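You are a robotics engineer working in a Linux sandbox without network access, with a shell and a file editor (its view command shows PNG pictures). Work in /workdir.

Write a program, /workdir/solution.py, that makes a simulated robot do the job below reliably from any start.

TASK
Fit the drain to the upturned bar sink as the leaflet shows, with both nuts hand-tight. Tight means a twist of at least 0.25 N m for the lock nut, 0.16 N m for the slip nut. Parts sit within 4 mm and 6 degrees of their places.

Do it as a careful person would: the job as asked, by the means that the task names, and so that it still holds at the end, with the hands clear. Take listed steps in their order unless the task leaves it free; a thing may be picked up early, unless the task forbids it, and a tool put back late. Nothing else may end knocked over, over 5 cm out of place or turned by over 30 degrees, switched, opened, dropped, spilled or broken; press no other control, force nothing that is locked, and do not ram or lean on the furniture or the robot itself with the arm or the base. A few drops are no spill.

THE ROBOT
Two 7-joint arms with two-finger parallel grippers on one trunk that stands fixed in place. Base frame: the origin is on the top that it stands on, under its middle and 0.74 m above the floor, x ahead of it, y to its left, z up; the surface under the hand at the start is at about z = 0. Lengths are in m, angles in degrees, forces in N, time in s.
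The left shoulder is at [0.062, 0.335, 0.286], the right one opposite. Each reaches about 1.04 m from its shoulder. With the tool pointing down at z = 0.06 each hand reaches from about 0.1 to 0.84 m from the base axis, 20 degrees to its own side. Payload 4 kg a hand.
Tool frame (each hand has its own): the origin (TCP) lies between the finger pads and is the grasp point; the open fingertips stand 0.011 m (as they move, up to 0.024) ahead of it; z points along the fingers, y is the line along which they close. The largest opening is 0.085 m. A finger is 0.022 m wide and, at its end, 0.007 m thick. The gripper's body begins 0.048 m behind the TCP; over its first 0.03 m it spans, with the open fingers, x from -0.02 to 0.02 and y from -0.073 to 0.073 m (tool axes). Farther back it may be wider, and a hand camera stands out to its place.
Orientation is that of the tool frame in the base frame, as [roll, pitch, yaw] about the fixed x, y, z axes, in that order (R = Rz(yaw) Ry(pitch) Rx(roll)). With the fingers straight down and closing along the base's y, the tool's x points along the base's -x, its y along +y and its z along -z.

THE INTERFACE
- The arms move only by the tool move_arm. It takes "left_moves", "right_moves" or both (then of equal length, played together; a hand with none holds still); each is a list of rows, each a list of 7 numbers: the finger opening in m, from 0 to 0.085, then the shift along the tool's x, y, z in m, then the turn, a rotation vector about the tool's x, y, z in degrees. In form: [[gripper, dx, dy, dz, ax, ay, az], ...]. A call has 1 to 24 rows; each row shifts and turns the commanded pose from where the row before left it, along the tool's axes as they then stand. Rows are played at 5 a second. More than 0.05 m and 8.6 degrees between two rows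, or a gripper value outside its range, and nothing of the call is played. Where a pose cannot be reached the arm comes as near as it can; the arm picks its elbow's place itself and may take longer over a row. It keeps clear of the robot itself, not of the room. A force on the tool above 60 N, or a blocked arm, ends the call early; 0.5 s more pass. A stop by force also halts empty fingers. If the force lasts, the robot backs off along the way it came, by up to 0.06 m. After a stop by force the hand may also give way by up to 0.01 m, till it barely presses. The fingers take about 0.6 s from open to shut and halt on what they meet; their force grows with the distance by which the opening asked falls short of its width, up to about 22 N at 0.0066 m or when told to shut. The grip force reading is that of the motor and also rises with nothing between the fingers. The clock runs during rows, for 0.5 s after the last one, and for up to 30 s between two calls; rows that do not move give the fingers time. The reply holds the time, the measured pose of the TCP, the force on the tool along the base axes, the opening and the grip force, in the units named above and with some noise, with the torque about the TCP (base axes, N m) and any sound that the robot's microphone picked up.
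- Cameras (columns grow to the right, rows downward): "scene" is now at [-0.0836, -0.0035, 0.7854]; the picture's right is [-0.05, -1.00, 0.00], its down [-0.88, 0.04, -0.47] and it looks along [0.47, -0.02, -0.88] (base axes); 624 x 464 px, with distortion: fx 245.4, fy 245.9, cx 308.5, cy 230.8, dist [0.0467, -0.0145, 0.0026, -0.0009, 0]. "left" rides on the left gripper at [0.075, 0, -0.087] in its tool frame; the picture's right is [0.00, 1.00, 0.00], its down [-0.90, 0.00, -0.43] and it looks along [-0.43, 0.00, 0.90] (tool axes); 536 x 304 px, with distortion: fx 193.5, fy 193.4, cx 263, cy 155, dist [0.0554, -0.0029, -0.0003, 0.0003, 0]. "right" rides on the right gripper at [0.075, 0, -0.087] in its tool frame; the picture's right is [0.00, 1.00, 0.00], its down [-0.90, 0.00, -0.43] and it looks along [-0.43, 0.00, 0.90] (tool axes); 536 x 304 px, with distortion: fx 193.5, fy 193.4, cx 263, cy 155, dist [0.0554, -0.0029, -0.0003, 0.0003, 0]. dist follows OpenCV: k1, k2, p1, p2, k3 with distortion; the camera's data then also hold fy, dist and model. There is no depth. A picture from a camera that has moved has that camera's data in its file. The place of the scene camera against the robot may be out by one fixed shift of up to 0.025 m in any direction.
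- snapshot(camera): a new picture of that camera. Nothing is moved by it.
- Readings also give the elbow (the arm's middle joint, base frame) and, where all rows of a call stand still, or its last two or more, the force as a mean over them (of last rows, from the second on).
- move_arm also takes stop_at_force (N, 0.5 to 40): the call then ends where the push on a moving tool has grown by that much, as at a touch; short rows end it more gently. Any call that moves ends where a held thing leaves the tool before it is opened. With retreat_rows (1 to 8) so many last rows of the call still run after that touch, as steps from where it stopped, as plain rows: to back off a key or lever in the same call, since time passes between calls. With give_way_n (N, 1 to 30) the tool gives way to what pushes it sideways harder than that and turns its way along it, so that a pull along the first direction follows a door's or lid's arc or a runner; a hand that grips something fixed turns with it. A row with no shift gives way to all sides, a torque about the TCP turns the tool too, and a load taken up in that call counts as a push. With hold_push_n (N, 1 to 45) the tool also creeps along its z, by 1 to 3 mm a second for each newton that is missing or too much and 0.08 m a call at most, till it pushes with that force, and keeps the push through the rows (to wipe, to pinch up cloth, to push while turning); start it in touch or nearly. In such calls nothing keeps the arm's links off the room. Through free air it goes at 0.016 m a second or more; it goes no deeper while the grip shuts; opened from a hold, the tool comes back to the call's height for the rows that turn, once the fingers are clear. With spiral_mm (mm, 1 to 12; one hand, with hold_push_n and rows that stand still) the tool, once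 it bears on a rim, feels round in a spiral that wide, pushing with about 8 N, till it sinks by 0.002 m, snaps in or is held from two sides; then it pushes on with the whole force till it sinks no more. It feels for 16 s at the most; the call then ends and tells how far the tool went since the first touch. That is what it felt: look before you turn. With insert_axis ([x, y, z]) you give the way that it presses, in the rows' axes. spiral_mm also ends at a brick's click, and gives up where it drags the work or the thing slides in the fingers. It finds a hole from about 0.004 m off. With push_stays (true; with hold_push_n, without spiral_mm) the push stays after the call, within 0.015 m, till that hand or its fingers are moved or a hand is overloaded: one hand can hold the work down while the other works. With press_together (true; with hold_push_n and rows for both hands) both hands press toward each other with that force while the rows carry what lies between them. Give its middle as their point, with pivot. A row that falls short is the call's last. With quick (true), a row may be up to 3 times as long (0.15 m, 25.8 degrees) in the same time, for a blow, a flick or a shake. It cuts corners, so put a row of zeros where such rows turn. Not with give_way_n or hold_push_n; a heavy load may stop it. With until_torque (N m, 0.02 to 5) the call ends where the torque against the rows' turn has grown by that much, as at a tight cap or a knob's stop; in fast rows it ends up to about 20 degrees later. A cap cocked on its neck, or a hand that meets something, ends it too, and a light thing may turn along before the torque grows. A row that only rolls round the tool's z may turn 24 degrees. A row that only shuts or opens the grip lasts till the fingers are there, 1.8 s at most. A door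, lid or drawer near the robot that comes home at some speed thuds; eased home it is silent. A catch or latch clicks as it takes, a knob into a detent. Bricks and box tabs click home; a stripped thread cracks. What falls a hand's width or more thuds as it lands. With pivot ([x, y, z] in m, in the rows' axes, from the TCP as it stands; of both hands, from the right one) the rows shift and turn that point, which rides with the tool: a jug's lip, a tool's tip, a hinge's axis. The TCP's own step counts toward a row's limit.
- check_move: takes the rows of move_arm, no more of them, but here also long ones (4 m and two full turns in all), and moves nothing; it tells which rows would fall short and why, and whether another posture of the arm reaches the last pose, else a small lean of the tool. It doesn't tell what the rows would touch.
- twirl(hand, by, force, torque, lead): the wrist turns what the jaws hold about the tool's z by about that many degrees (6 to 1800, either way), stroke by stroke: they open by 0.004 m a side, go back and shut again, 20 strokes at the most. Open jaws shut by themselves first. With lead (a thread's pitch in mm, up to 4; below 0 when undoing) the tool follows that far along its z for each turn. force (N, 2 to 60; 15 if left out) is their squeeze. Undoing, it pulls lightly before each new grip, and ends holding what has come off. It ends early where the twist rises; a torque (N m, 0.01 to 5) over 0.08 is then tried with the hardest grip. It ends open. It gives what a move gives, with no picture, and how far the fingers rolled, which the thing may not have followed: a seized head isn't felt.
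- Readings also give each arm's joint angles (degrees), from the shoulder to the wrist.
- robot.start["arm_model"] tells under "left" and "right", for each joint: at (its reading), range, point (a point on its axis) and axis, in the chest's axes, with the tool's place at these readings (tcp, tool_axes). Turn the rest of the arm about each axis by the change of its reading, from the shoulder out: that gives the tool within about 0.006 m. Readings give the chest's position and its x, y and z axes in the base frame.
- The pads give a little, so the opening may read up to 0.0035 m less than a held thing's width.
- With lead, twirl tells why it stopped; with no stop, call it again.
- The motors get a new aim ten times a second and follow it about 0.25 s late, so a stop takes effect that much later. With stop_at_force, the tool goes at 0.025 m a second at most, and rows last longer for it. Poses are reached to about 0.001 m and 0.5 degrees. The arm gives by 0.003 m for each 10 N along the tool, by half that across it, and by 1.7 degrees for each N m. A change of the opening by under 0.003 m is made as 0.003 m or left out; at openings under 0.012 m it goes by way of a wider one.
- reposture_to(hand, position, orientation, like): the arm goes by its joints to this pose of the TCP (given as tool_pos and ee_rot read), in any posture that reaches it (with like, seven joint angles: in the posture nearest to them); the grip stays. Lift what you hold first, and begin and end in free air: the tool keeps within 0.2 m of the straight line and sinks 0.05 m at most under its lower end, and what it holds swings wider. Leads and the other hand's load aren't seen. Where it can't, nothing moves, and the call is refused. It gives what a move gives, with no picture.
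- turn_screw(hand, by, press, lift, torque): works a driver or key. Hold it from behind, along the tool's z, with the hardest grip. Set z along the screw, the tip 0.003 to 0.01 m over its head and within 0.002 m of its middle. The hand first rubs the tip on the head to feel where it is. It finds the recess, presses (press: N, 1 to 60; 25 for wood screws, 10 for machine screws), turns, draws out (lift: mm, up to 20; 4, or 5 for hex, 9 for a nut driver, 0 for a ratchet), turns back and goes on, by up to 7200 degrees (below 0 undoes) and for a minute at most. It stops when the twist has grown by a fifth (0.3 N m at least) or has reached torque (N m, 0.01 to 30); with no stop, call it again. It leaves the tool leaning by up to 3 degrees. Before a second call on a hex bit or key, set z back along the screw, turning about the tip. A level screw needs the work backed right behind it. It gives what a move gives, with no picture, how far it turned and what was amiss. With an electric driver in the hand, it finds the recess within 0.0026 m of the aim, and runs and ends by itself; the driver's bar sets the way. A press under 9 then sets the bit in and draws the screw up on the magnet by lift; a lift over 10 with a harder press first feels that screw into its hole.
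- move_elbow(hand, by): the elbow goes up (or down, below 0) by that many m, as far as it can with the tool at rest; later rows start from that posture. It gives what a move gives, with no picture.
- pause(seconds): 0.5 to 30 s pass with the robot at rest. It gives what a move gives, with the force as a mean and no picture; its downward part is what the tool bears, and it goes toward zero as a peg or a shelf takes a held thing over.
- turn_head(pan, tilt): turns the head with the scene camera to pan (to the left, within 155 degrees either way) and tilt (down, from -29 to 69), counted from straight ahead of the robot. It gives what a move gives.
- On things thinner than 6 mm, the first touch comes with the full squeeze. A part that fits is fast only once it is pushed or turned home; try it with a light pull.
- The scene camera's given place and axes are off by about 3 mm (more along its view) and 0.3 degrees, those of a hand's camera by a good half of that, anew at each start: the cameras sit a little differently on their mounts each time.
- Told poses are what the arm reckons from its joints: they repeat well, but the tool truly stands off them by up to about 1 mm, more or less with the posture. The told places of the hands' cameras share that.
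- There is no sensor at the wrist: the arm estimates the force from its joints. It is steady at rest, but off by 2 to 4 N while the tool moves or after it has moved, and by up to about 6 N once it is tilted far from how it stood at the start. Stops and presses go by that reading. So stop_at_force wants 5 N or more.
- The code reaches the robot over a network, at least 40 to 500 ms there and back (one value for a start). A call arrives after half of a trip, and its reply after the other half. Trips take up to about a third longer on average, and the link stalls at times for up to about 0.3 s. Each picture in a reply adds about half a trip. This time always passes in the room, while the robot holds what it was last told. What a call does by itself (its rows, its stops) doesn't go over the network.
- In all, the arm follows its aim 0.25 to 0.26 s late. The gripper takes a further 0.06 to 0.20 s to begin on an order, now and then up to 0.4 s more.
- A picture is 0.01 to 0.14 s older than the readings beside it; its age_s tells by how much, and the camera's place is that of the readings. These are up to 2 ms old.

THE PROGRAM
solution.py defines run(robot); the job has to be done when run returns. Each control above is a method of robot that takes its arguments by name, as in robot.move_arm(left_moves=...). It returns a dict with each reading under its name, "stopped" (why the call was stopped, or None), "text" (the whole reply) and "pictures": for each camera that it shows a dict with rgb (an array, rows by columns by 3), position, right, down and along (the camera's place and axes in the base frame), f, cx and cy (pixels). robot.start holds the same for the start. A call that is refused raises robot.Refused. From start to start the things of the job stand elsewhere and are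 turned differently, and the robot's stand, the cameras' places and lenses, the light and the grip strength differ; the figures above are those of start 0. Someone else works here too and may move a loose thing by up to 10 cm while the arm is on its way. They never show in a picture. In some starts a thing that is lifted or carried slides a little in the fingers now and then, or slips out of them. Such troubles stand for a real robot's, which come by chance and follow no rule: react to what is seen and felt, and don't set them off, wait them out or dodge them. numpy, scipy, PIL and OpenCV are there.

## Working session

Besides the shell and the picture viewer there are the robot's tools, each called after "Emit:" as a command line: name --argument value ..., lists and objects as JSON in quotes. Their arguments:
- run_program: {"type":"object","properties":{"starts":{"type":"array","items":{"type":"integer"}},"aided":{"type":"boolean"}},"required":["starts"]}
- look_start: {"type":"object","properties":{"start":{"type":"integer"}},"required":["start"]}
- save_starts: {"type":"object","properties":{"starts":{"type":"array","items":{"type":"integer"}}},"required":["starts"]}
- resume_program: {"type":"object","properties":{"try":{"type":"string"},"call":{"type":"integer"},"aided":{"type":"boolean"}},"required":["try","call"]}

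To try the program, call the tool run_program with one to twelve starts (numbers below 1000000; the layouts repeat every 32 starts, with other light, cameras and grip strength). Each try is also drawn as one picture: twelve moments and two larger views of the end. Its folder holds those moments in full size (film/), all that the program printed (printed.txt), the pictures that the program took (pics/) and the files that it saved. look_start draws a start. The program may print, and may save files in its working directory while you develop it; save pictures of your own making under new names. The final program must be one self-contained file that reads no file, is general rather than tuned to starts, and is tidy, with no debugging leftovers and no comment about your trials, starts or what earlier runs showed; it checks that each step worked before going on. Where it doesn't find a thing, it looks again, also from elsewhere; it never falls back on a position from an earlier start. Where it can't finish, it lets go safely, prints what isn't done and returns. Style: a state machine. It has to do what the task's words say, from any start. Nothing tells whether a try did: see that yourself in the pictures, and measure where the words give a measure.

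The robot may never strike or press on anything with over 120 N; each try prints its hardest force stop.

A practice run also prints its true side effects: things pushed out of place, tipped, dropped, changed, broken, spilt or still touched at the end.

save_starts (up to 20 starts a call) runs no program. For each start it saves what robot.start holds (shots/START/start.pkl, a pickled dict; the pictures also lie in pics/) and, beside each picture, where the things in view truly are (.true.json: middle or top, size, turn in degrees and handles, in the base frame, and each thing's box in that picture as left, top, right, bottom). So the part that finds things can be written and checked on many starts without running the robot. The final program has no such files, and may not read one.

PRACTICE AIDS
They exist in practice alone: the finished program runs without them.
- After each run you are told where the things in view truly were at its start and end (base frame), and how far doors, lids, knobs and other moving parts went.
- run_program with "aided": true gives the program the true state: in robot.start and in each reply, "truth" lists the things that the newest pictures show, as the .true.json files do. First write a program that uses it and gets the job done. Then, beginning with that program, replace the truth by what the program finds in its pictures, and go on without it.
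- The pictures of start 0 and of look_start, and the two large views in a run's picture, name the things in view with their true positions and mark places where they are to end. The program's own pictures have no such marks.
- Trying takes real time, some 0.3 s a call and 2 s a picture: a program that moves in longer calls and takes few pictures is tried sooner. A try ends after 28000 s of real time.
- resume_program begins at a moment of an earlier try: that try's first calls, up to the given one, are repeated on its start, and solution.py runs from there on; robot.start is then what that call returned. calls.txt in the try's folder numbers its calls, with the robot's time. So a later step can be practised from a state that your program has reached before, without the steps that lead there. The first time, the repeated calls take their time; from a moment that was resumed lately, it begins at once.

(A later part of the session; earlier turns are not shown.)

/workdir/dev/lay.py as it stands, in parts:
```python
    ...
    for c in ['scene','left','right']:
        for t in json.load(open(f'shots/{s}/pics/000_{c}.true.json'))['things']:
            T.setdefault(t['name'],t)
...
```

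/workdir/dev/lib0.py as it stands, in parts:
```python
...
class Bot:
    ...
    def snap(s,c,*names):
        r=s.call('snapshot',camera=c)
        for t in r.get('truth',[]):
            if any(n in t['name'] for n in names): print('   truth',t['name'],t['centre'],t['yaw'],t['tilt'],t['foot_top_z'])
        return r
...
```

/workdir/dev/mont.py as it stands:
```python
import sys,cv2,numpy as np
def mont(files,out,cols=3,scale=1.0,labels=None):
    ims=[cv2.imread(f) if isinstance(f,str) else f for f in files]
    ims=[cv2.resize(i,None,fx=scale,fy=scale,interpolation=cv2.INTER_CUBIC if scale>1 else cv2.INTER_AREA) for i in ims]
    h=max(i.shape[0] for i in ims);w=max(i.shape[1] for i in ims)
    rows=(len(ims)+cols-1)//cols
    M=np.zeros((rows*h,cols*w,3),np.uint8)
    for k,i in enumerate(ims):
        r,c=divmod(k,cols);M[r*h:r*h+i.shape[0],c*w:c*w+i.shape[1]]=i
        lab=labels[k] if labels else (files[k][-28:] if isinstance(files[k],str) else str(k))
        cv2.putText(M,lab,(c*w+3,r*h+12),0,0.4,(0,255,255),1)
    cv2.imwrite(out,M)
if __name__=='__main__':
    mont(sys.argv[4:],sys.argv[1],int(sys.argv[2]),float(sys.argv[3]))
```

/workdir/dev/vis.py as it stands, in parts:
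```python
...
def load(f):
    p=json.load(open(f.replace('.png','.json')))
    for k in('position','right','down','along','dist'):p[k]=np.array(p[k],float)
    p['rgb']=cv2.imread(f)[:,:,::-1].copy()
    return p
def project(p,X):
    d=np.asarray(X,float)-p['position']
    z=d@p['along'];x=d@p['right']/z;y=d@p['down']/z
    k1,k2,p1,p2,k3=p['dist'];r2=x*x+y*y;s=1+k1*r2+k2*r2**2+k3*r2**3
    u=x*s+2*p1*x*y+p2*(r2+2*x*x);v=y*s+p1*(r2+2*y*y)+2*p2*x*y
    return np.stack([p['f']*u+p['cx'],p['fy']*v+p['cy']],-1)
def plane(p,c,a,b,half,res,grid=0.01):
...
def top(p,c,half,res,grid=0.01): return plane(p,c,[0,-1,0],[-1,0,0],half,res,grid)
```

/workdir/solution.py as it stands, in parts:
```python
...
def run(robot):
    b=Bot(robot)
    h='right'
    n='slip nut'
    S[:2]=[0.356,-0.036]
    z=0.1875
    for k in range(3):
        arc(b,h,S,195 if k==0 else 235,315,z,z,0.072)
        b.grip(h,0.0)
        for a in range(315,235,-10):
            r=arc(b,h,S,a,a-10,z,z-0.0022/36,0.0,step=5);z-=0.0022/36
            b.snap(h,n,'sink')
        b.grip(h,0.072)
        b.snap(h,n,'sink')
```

View /workdir/dev/m.png

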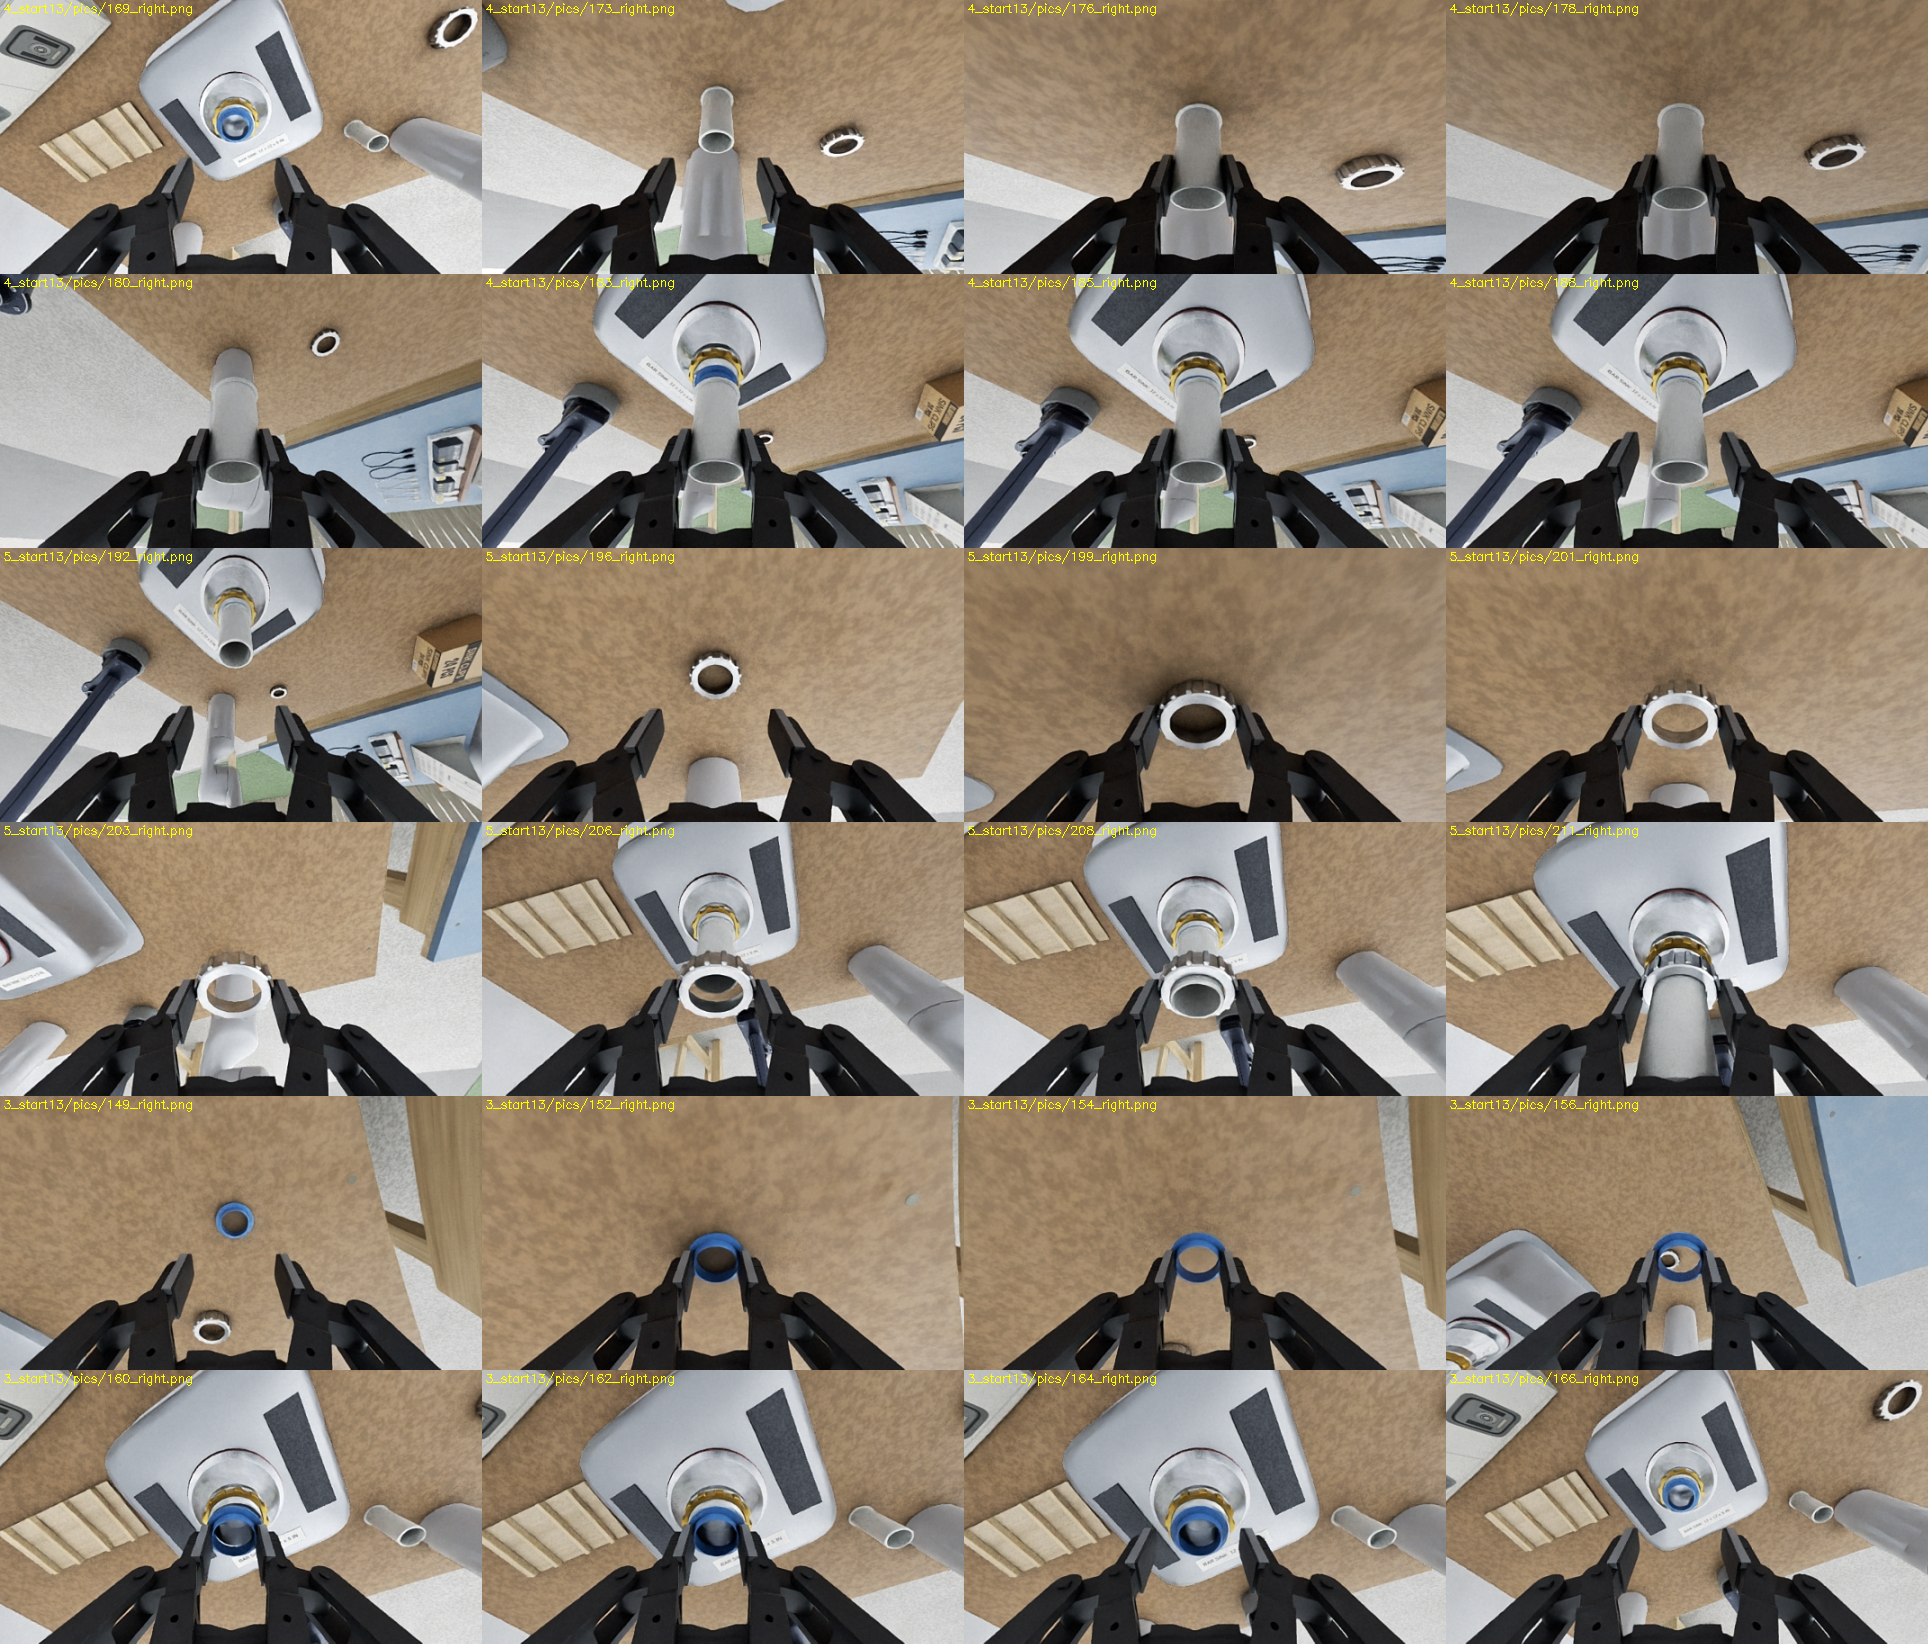

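```bash
cd /workdir; ls runs/018_start13/film; python3 -c "
import cv2
i=cv2.imread('runs/018_start13/film.png');print(i.shape)
h=i.shape[0]
cv2.imwrite('dev/m.png',i[int(h*0.55):])
"; python3 - <<'E'
import pickle,numpy as np
for k in range(32):
    s=pickle.load(open('/workdir/shots/%d/start.pkl'%k,'rb'))
    if k in(0,3,7,9,20,24,31,29,30): print(k,s['left_tool_pos'],s['left_ee_rot'],s['left_joint angles'],s['right_tool_pos'],s['right_ee_rot'],s['right_joint angles'],s['right_elbow'])
E
```

```text
00_457s.png
01_482s.png
02_482s.png
03_509s.png
04_509s.png
05_537s.png
06_537s.png
07_567s.png
08_567s.png
09_596s.png
10_596s.png
11_620s.png
(1000, 1280, 3)
0 [0.4592, 0.0228, 0.367] [-179.9, 0.0, 180.0] [27.2, 28.1, -19.3, 60.0, 9.0, 93.1, 136.2] [0.2949, -0.2343, 0.4366] [-180.0, 0.0, -180.0] [71.6, -12.1, 37.4, 90.9, 7.4, 98.6, 146.3] [0.0401, -0.412, 0.6978]
3 [0.4589, -0.0302, 0.4272] [-180.0, 0.0, 180.0] [38.8, 35.4, -9.3, 35.1, 5.7, 109.8, 135.5] [0.0622, -0.6771, 0.3962] [179.9, 0.0, 179.9] [-83.5, 4.3, 7.1, 85.6, -0.5, 90.1, -89.5] [0.0581, -0.3631, 0.705]
7 [0.46, 0.0006, 0.3906] [-180.0, 0.0, -180.0] [39.0, 29.5, -0.7, 51.6, 0.3, 98.8, 140.5] [0.3076, -0.3414, 0.4238] [180.0, -0.1, 180.0] [81.6, -24.4, 50.9, 94.3, 19.1, 101.1, 150.5] [0.0429, -0.4991, 0.6709]
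9 [0.4591, -0.0243, 0.4193] [180.0, 0.0, -180.0] [47.7, 33.7, 16.6, 39.7, -9.5, 107.5, 143.3] [0.3255, -0.3243, 0.433] [-179.8, 0.0, -179.9] [100.0, -29.4, 55.3, 90.6, 24.9, 105.8, 138.8] [0.1031, -0.5278, 0.6551]
20 [0.4174, 0.4759, 0.428] [180.0, 0.1, 180.0] [10.3, 11.3, 42.8, 74.2, -7.7, 97.4, -149.1] [0.3738, -0.0396, 0.3379] [179.8, 0.0, -180.0] [36.7, 16.3, -7.9, 81.7, 2.0, 82.0, 135.4] [0.1571, -0.264, 0.69]
24 [0.4556, 0.064, 0.435] [180.0, 0.1, 180.0] [27.4, 24.6, -12.3, 52.0, 5.3, 103.8, 142.6] [0.4584, -0.3799, 0.3821] [180.0, 0.0, -180.0] [35.3, 16.3, 59.0, 80.6, -13.9, 90.9, -157.5] [0.165, -0.266, 0.6881]
29 [0.4598, 0.0078, 0.4216] [-180.0, 0.0, -180.0] [38.9, 29.8, 0.3, 45.4, -0.2, 104.7, 141.4] [0.3301, -0.319, 0.3799] [179.8, -0.1, 179.9] [92.0, -24.8, 59.2, 100.0, 21.0, 93.1, 145.8] [0.0743, -0.501, 0.6701]
30 [0.5428, -0.0256, 0.307] [-180.0, 0.0, -180.0] [33.0, 43.3, -9.3, 42.8, 6.4, 94.2, 140.7] [0.4128, -0.4769, 0.425] [-180.0, 0.0, 179.9] [21.7, 12.7, 59.0, 75.9, -11.0, 97.3, -144.7] [0.154, -0.302, 0.695]
31 [0.3708, 0.2727, 0.3722] [-179.8, 0.0, -179.9] [115.6, -27.9, 71.6, 95.8, 26.2, 93.1, 135.4] [0.4539, -0.0738, 0.3497] [180.0, 0.0, 180.0] [15.9, 24.2, -27.8, 70.7, 11.1, 87.6, 137.9] [0.2251, -0.289, 0.6711]
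```

View /workdir/dev/m.png

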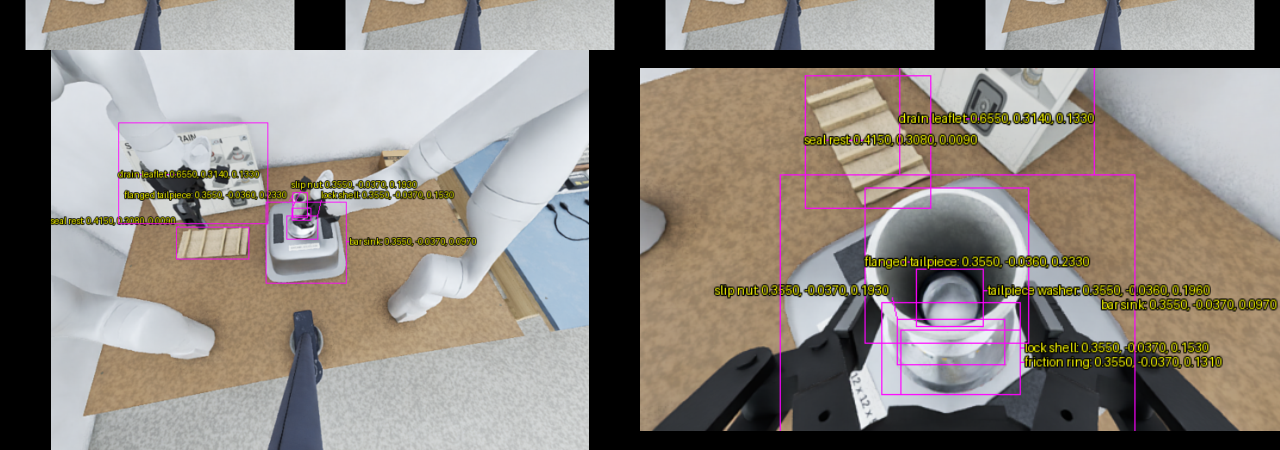

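```bash
cd /workdir; cat > dev/t.py <<'E'
import sys;sys.path.insert(0,'dev')
from vis import *;from mont import mont
p=load('runs/014_start13/pics/192_right.png') if 0 else load('runs/015_start13/pics/192_right.png')
a=plane(p,[0,0,0.2],[1,0,0],[0,0,-1],0.3,0.001,0.05)
q=load('runs/014_start13/pics/169_right.png')
b=top(q,[0.36,-0.03,0.127],0.15,0.0005,0.01)
q=load('shots/7/pics/000_scene.png')
c=top(q,[0,0,0.0],0.3,0.001,0.05)
mont([a,b,c],'dev/m.png',3,1,['trunk xz','sink top','trunk top7'])
E
python3 dev/t.py
```

```text
(no output)
```

View /workdir/dev/m.png

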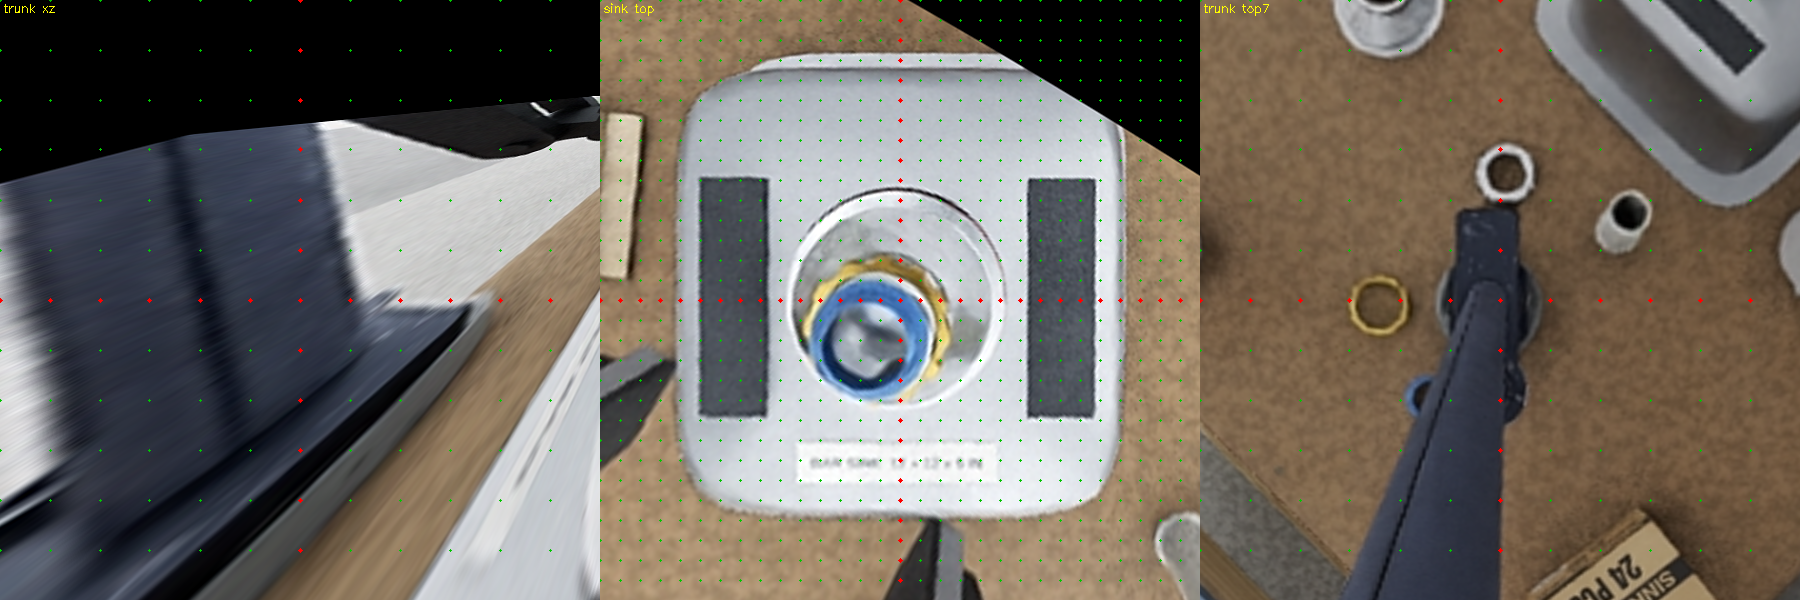

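```bash
cd /workdir; cat > dev/t.py <<'E'
import sys,glob;sys.path.insert(0,'dev')
from vis import *
import collections
st=collections.defaultdict(list)
def samp(p,X):
    uv=project(p,X).astype(np.float32)
    h,w=p['rgb'].shape[:2]
    if uv.min()<2 or uv[:,0].max()>w-3 or uv[:,1].max()>h-3: return None
    return np.median(cv2.remap(p['rgb'],uv[None,:,0],uv[None,:,1],cv2.INTER_LINEAR)[0].astype(float),0)
for k in range(32):
  for cam in('scene','left','right'):
    f='shots/%d/pics/000_%s.png'%(k,cam);p=load(f)
    im=cv2.blur(p['rgb'].astype(np.float32),(5,5))+1
    u=np.log(im[...,0]/im[...,1]);v=np.log(im[...,2]/im[...,1])
    m=(u>0.1)&(u<0.5)&(v<-0.15)&(v>-0.7)&(im[...,1]>40)
    if m.mean()<0.05: continue
    tab=np.median(im[m],0)
    st['table '+cam].append([np.median(u[m]),np.median(v[m]),tab[1],np.std(u[m]),np.std(v[m])])
    if cam=='scene':continue
    a=np.linspace(0,6.28,40)
    for t in json.load(open(f.replace('.png','.true.json')))['things']:
        r={'rubber gasket':.049,'friction ring':.049,'lock nut':.025,'tailpiece washer':.018,'slip nut':.023,'lock shell':.045,'bar sink':0.055}.get(t['name'])
        if not r: continue
        z={'lock shell':0.01,'bar sink':0.127,'tailpiece washer':0.005}.get(t['name'],t['foot_top_z'][1])
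        c=samp(p,np.c_[t['centre'][0]+r*np.cos(a),t['centre'][1]+r*np.sin(a),z+0*a])
        if c is None: continue
        c=(c+1)/tab
        st[t['name']].append([np.log(c[0]/c[1]),np.log(c[2]/c[1]),c[1],c[0],c[2]])
for n,v in st.items():
    v=np.array(v);print('%-18s'%n,len(v),*[np.round(np.percentile(v[:,i],[0,20,50,80,100]),2) for i in range(3)],np.round(np.median(v[:,3:],0),2))
E
python3 dev/t.py; python3 - <<'E'
import sys;sys.path.insert(0,'/workdir/dev')
import cv2,glob
from mont import mont
import os;os.chdir('/workdir')
L=[('runs/015_start13/pics/201_right.png',),('runs/013_start13/pics/154_right.png',)]
fs=sorted(glob.glob('runs/010_start13/pics/*_right.png'))
print([f[-13:-10] for f in fs])
mont([cv2.imread(f)[60:290,150:380] for f in fs],'dev/m.png',8,1.0,[f[-13:-10] for f in fs])
E
```

```text
table scene        32 [0.15 0.2  0.22 0.25 0.27] [-0.39 -0.34 -0.3  -0.26 -0.22] [ 94.04 109.48 119.38 131.88 151.  ] [0.03 0.04]
table left         32 [0.16 0.2  0.23 0.26 0.33] [-0.43 -0.33 -0.29 -0.27 -0.22] [ 80.32 102.53 112.86 127.42 158.28] [0.03 0.05]
lock nut           41 [-0.1  -0.04 -0.    0.03  0.06] [-0.38 -0.26 -0.23 -0.2  -0.13] [0.78 0.92 1.06 1.22 1.7 ] [1.05 0.86]
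slip nut           31 [-0.34 -0.23 -0.21 -0.18 -0.13] [0.21 0.27 0.29 0.32 0.36] [1.26 1.61 1.84 1.93 2.21] [1.46 2.42]
table right        32 [0.13 0.18 0.21 0.24 0.34] [-0.38 -0.35 -0.3  -0.26 -0.2 ] [ 97.8  112.01 123.38 137.14 158.68] [0.03 0.04]
friction ring      16 [0.32 0.47 0.5  0.58 0.6 ] [0.03 0.07 0.08 0.1  0.13] [0.61 0.63 0.66 0.73 0.8 ] [1.1  0.71]
lock shell         26 [-0.24 -0.22 -0.2  -0.17 -0.13] [0.24 0.26 0.29 0.32 0.35] [1.1  1.25 1.34 1.43 1.56] [1.11 1.8 ]
tailpiece washer   33 [-0.7  -0.52 -0.5  -0.41 -0.31] [0.45 0.54 0.63 0.68 0.78] [0.51 0.75 0.88 0.95 1.04] [0.56 1.58]
bar sink           23 [-0.29 -0.26 -0.24 -0.23 -0.18] [0.27 0.31 0.33 0.35 0.37] [1.21 1.41 1.5  1.73 1.84] [1.17 2.1 ]
rubber gasket      11 [-0.2  -0.14 -0.1  -0.08 -0.03] [0.01 0.14 0.16 0.21 0.3 ] [0.29 0.32 0.35 0.41 0.53] [0.34 0.44]
['067', '071', '075', '077', '079', '083', '086', '088', '090', '094', '098', '101', '103', '109', '113', '115', '118', '121', '124', '126', '128', '130']
```

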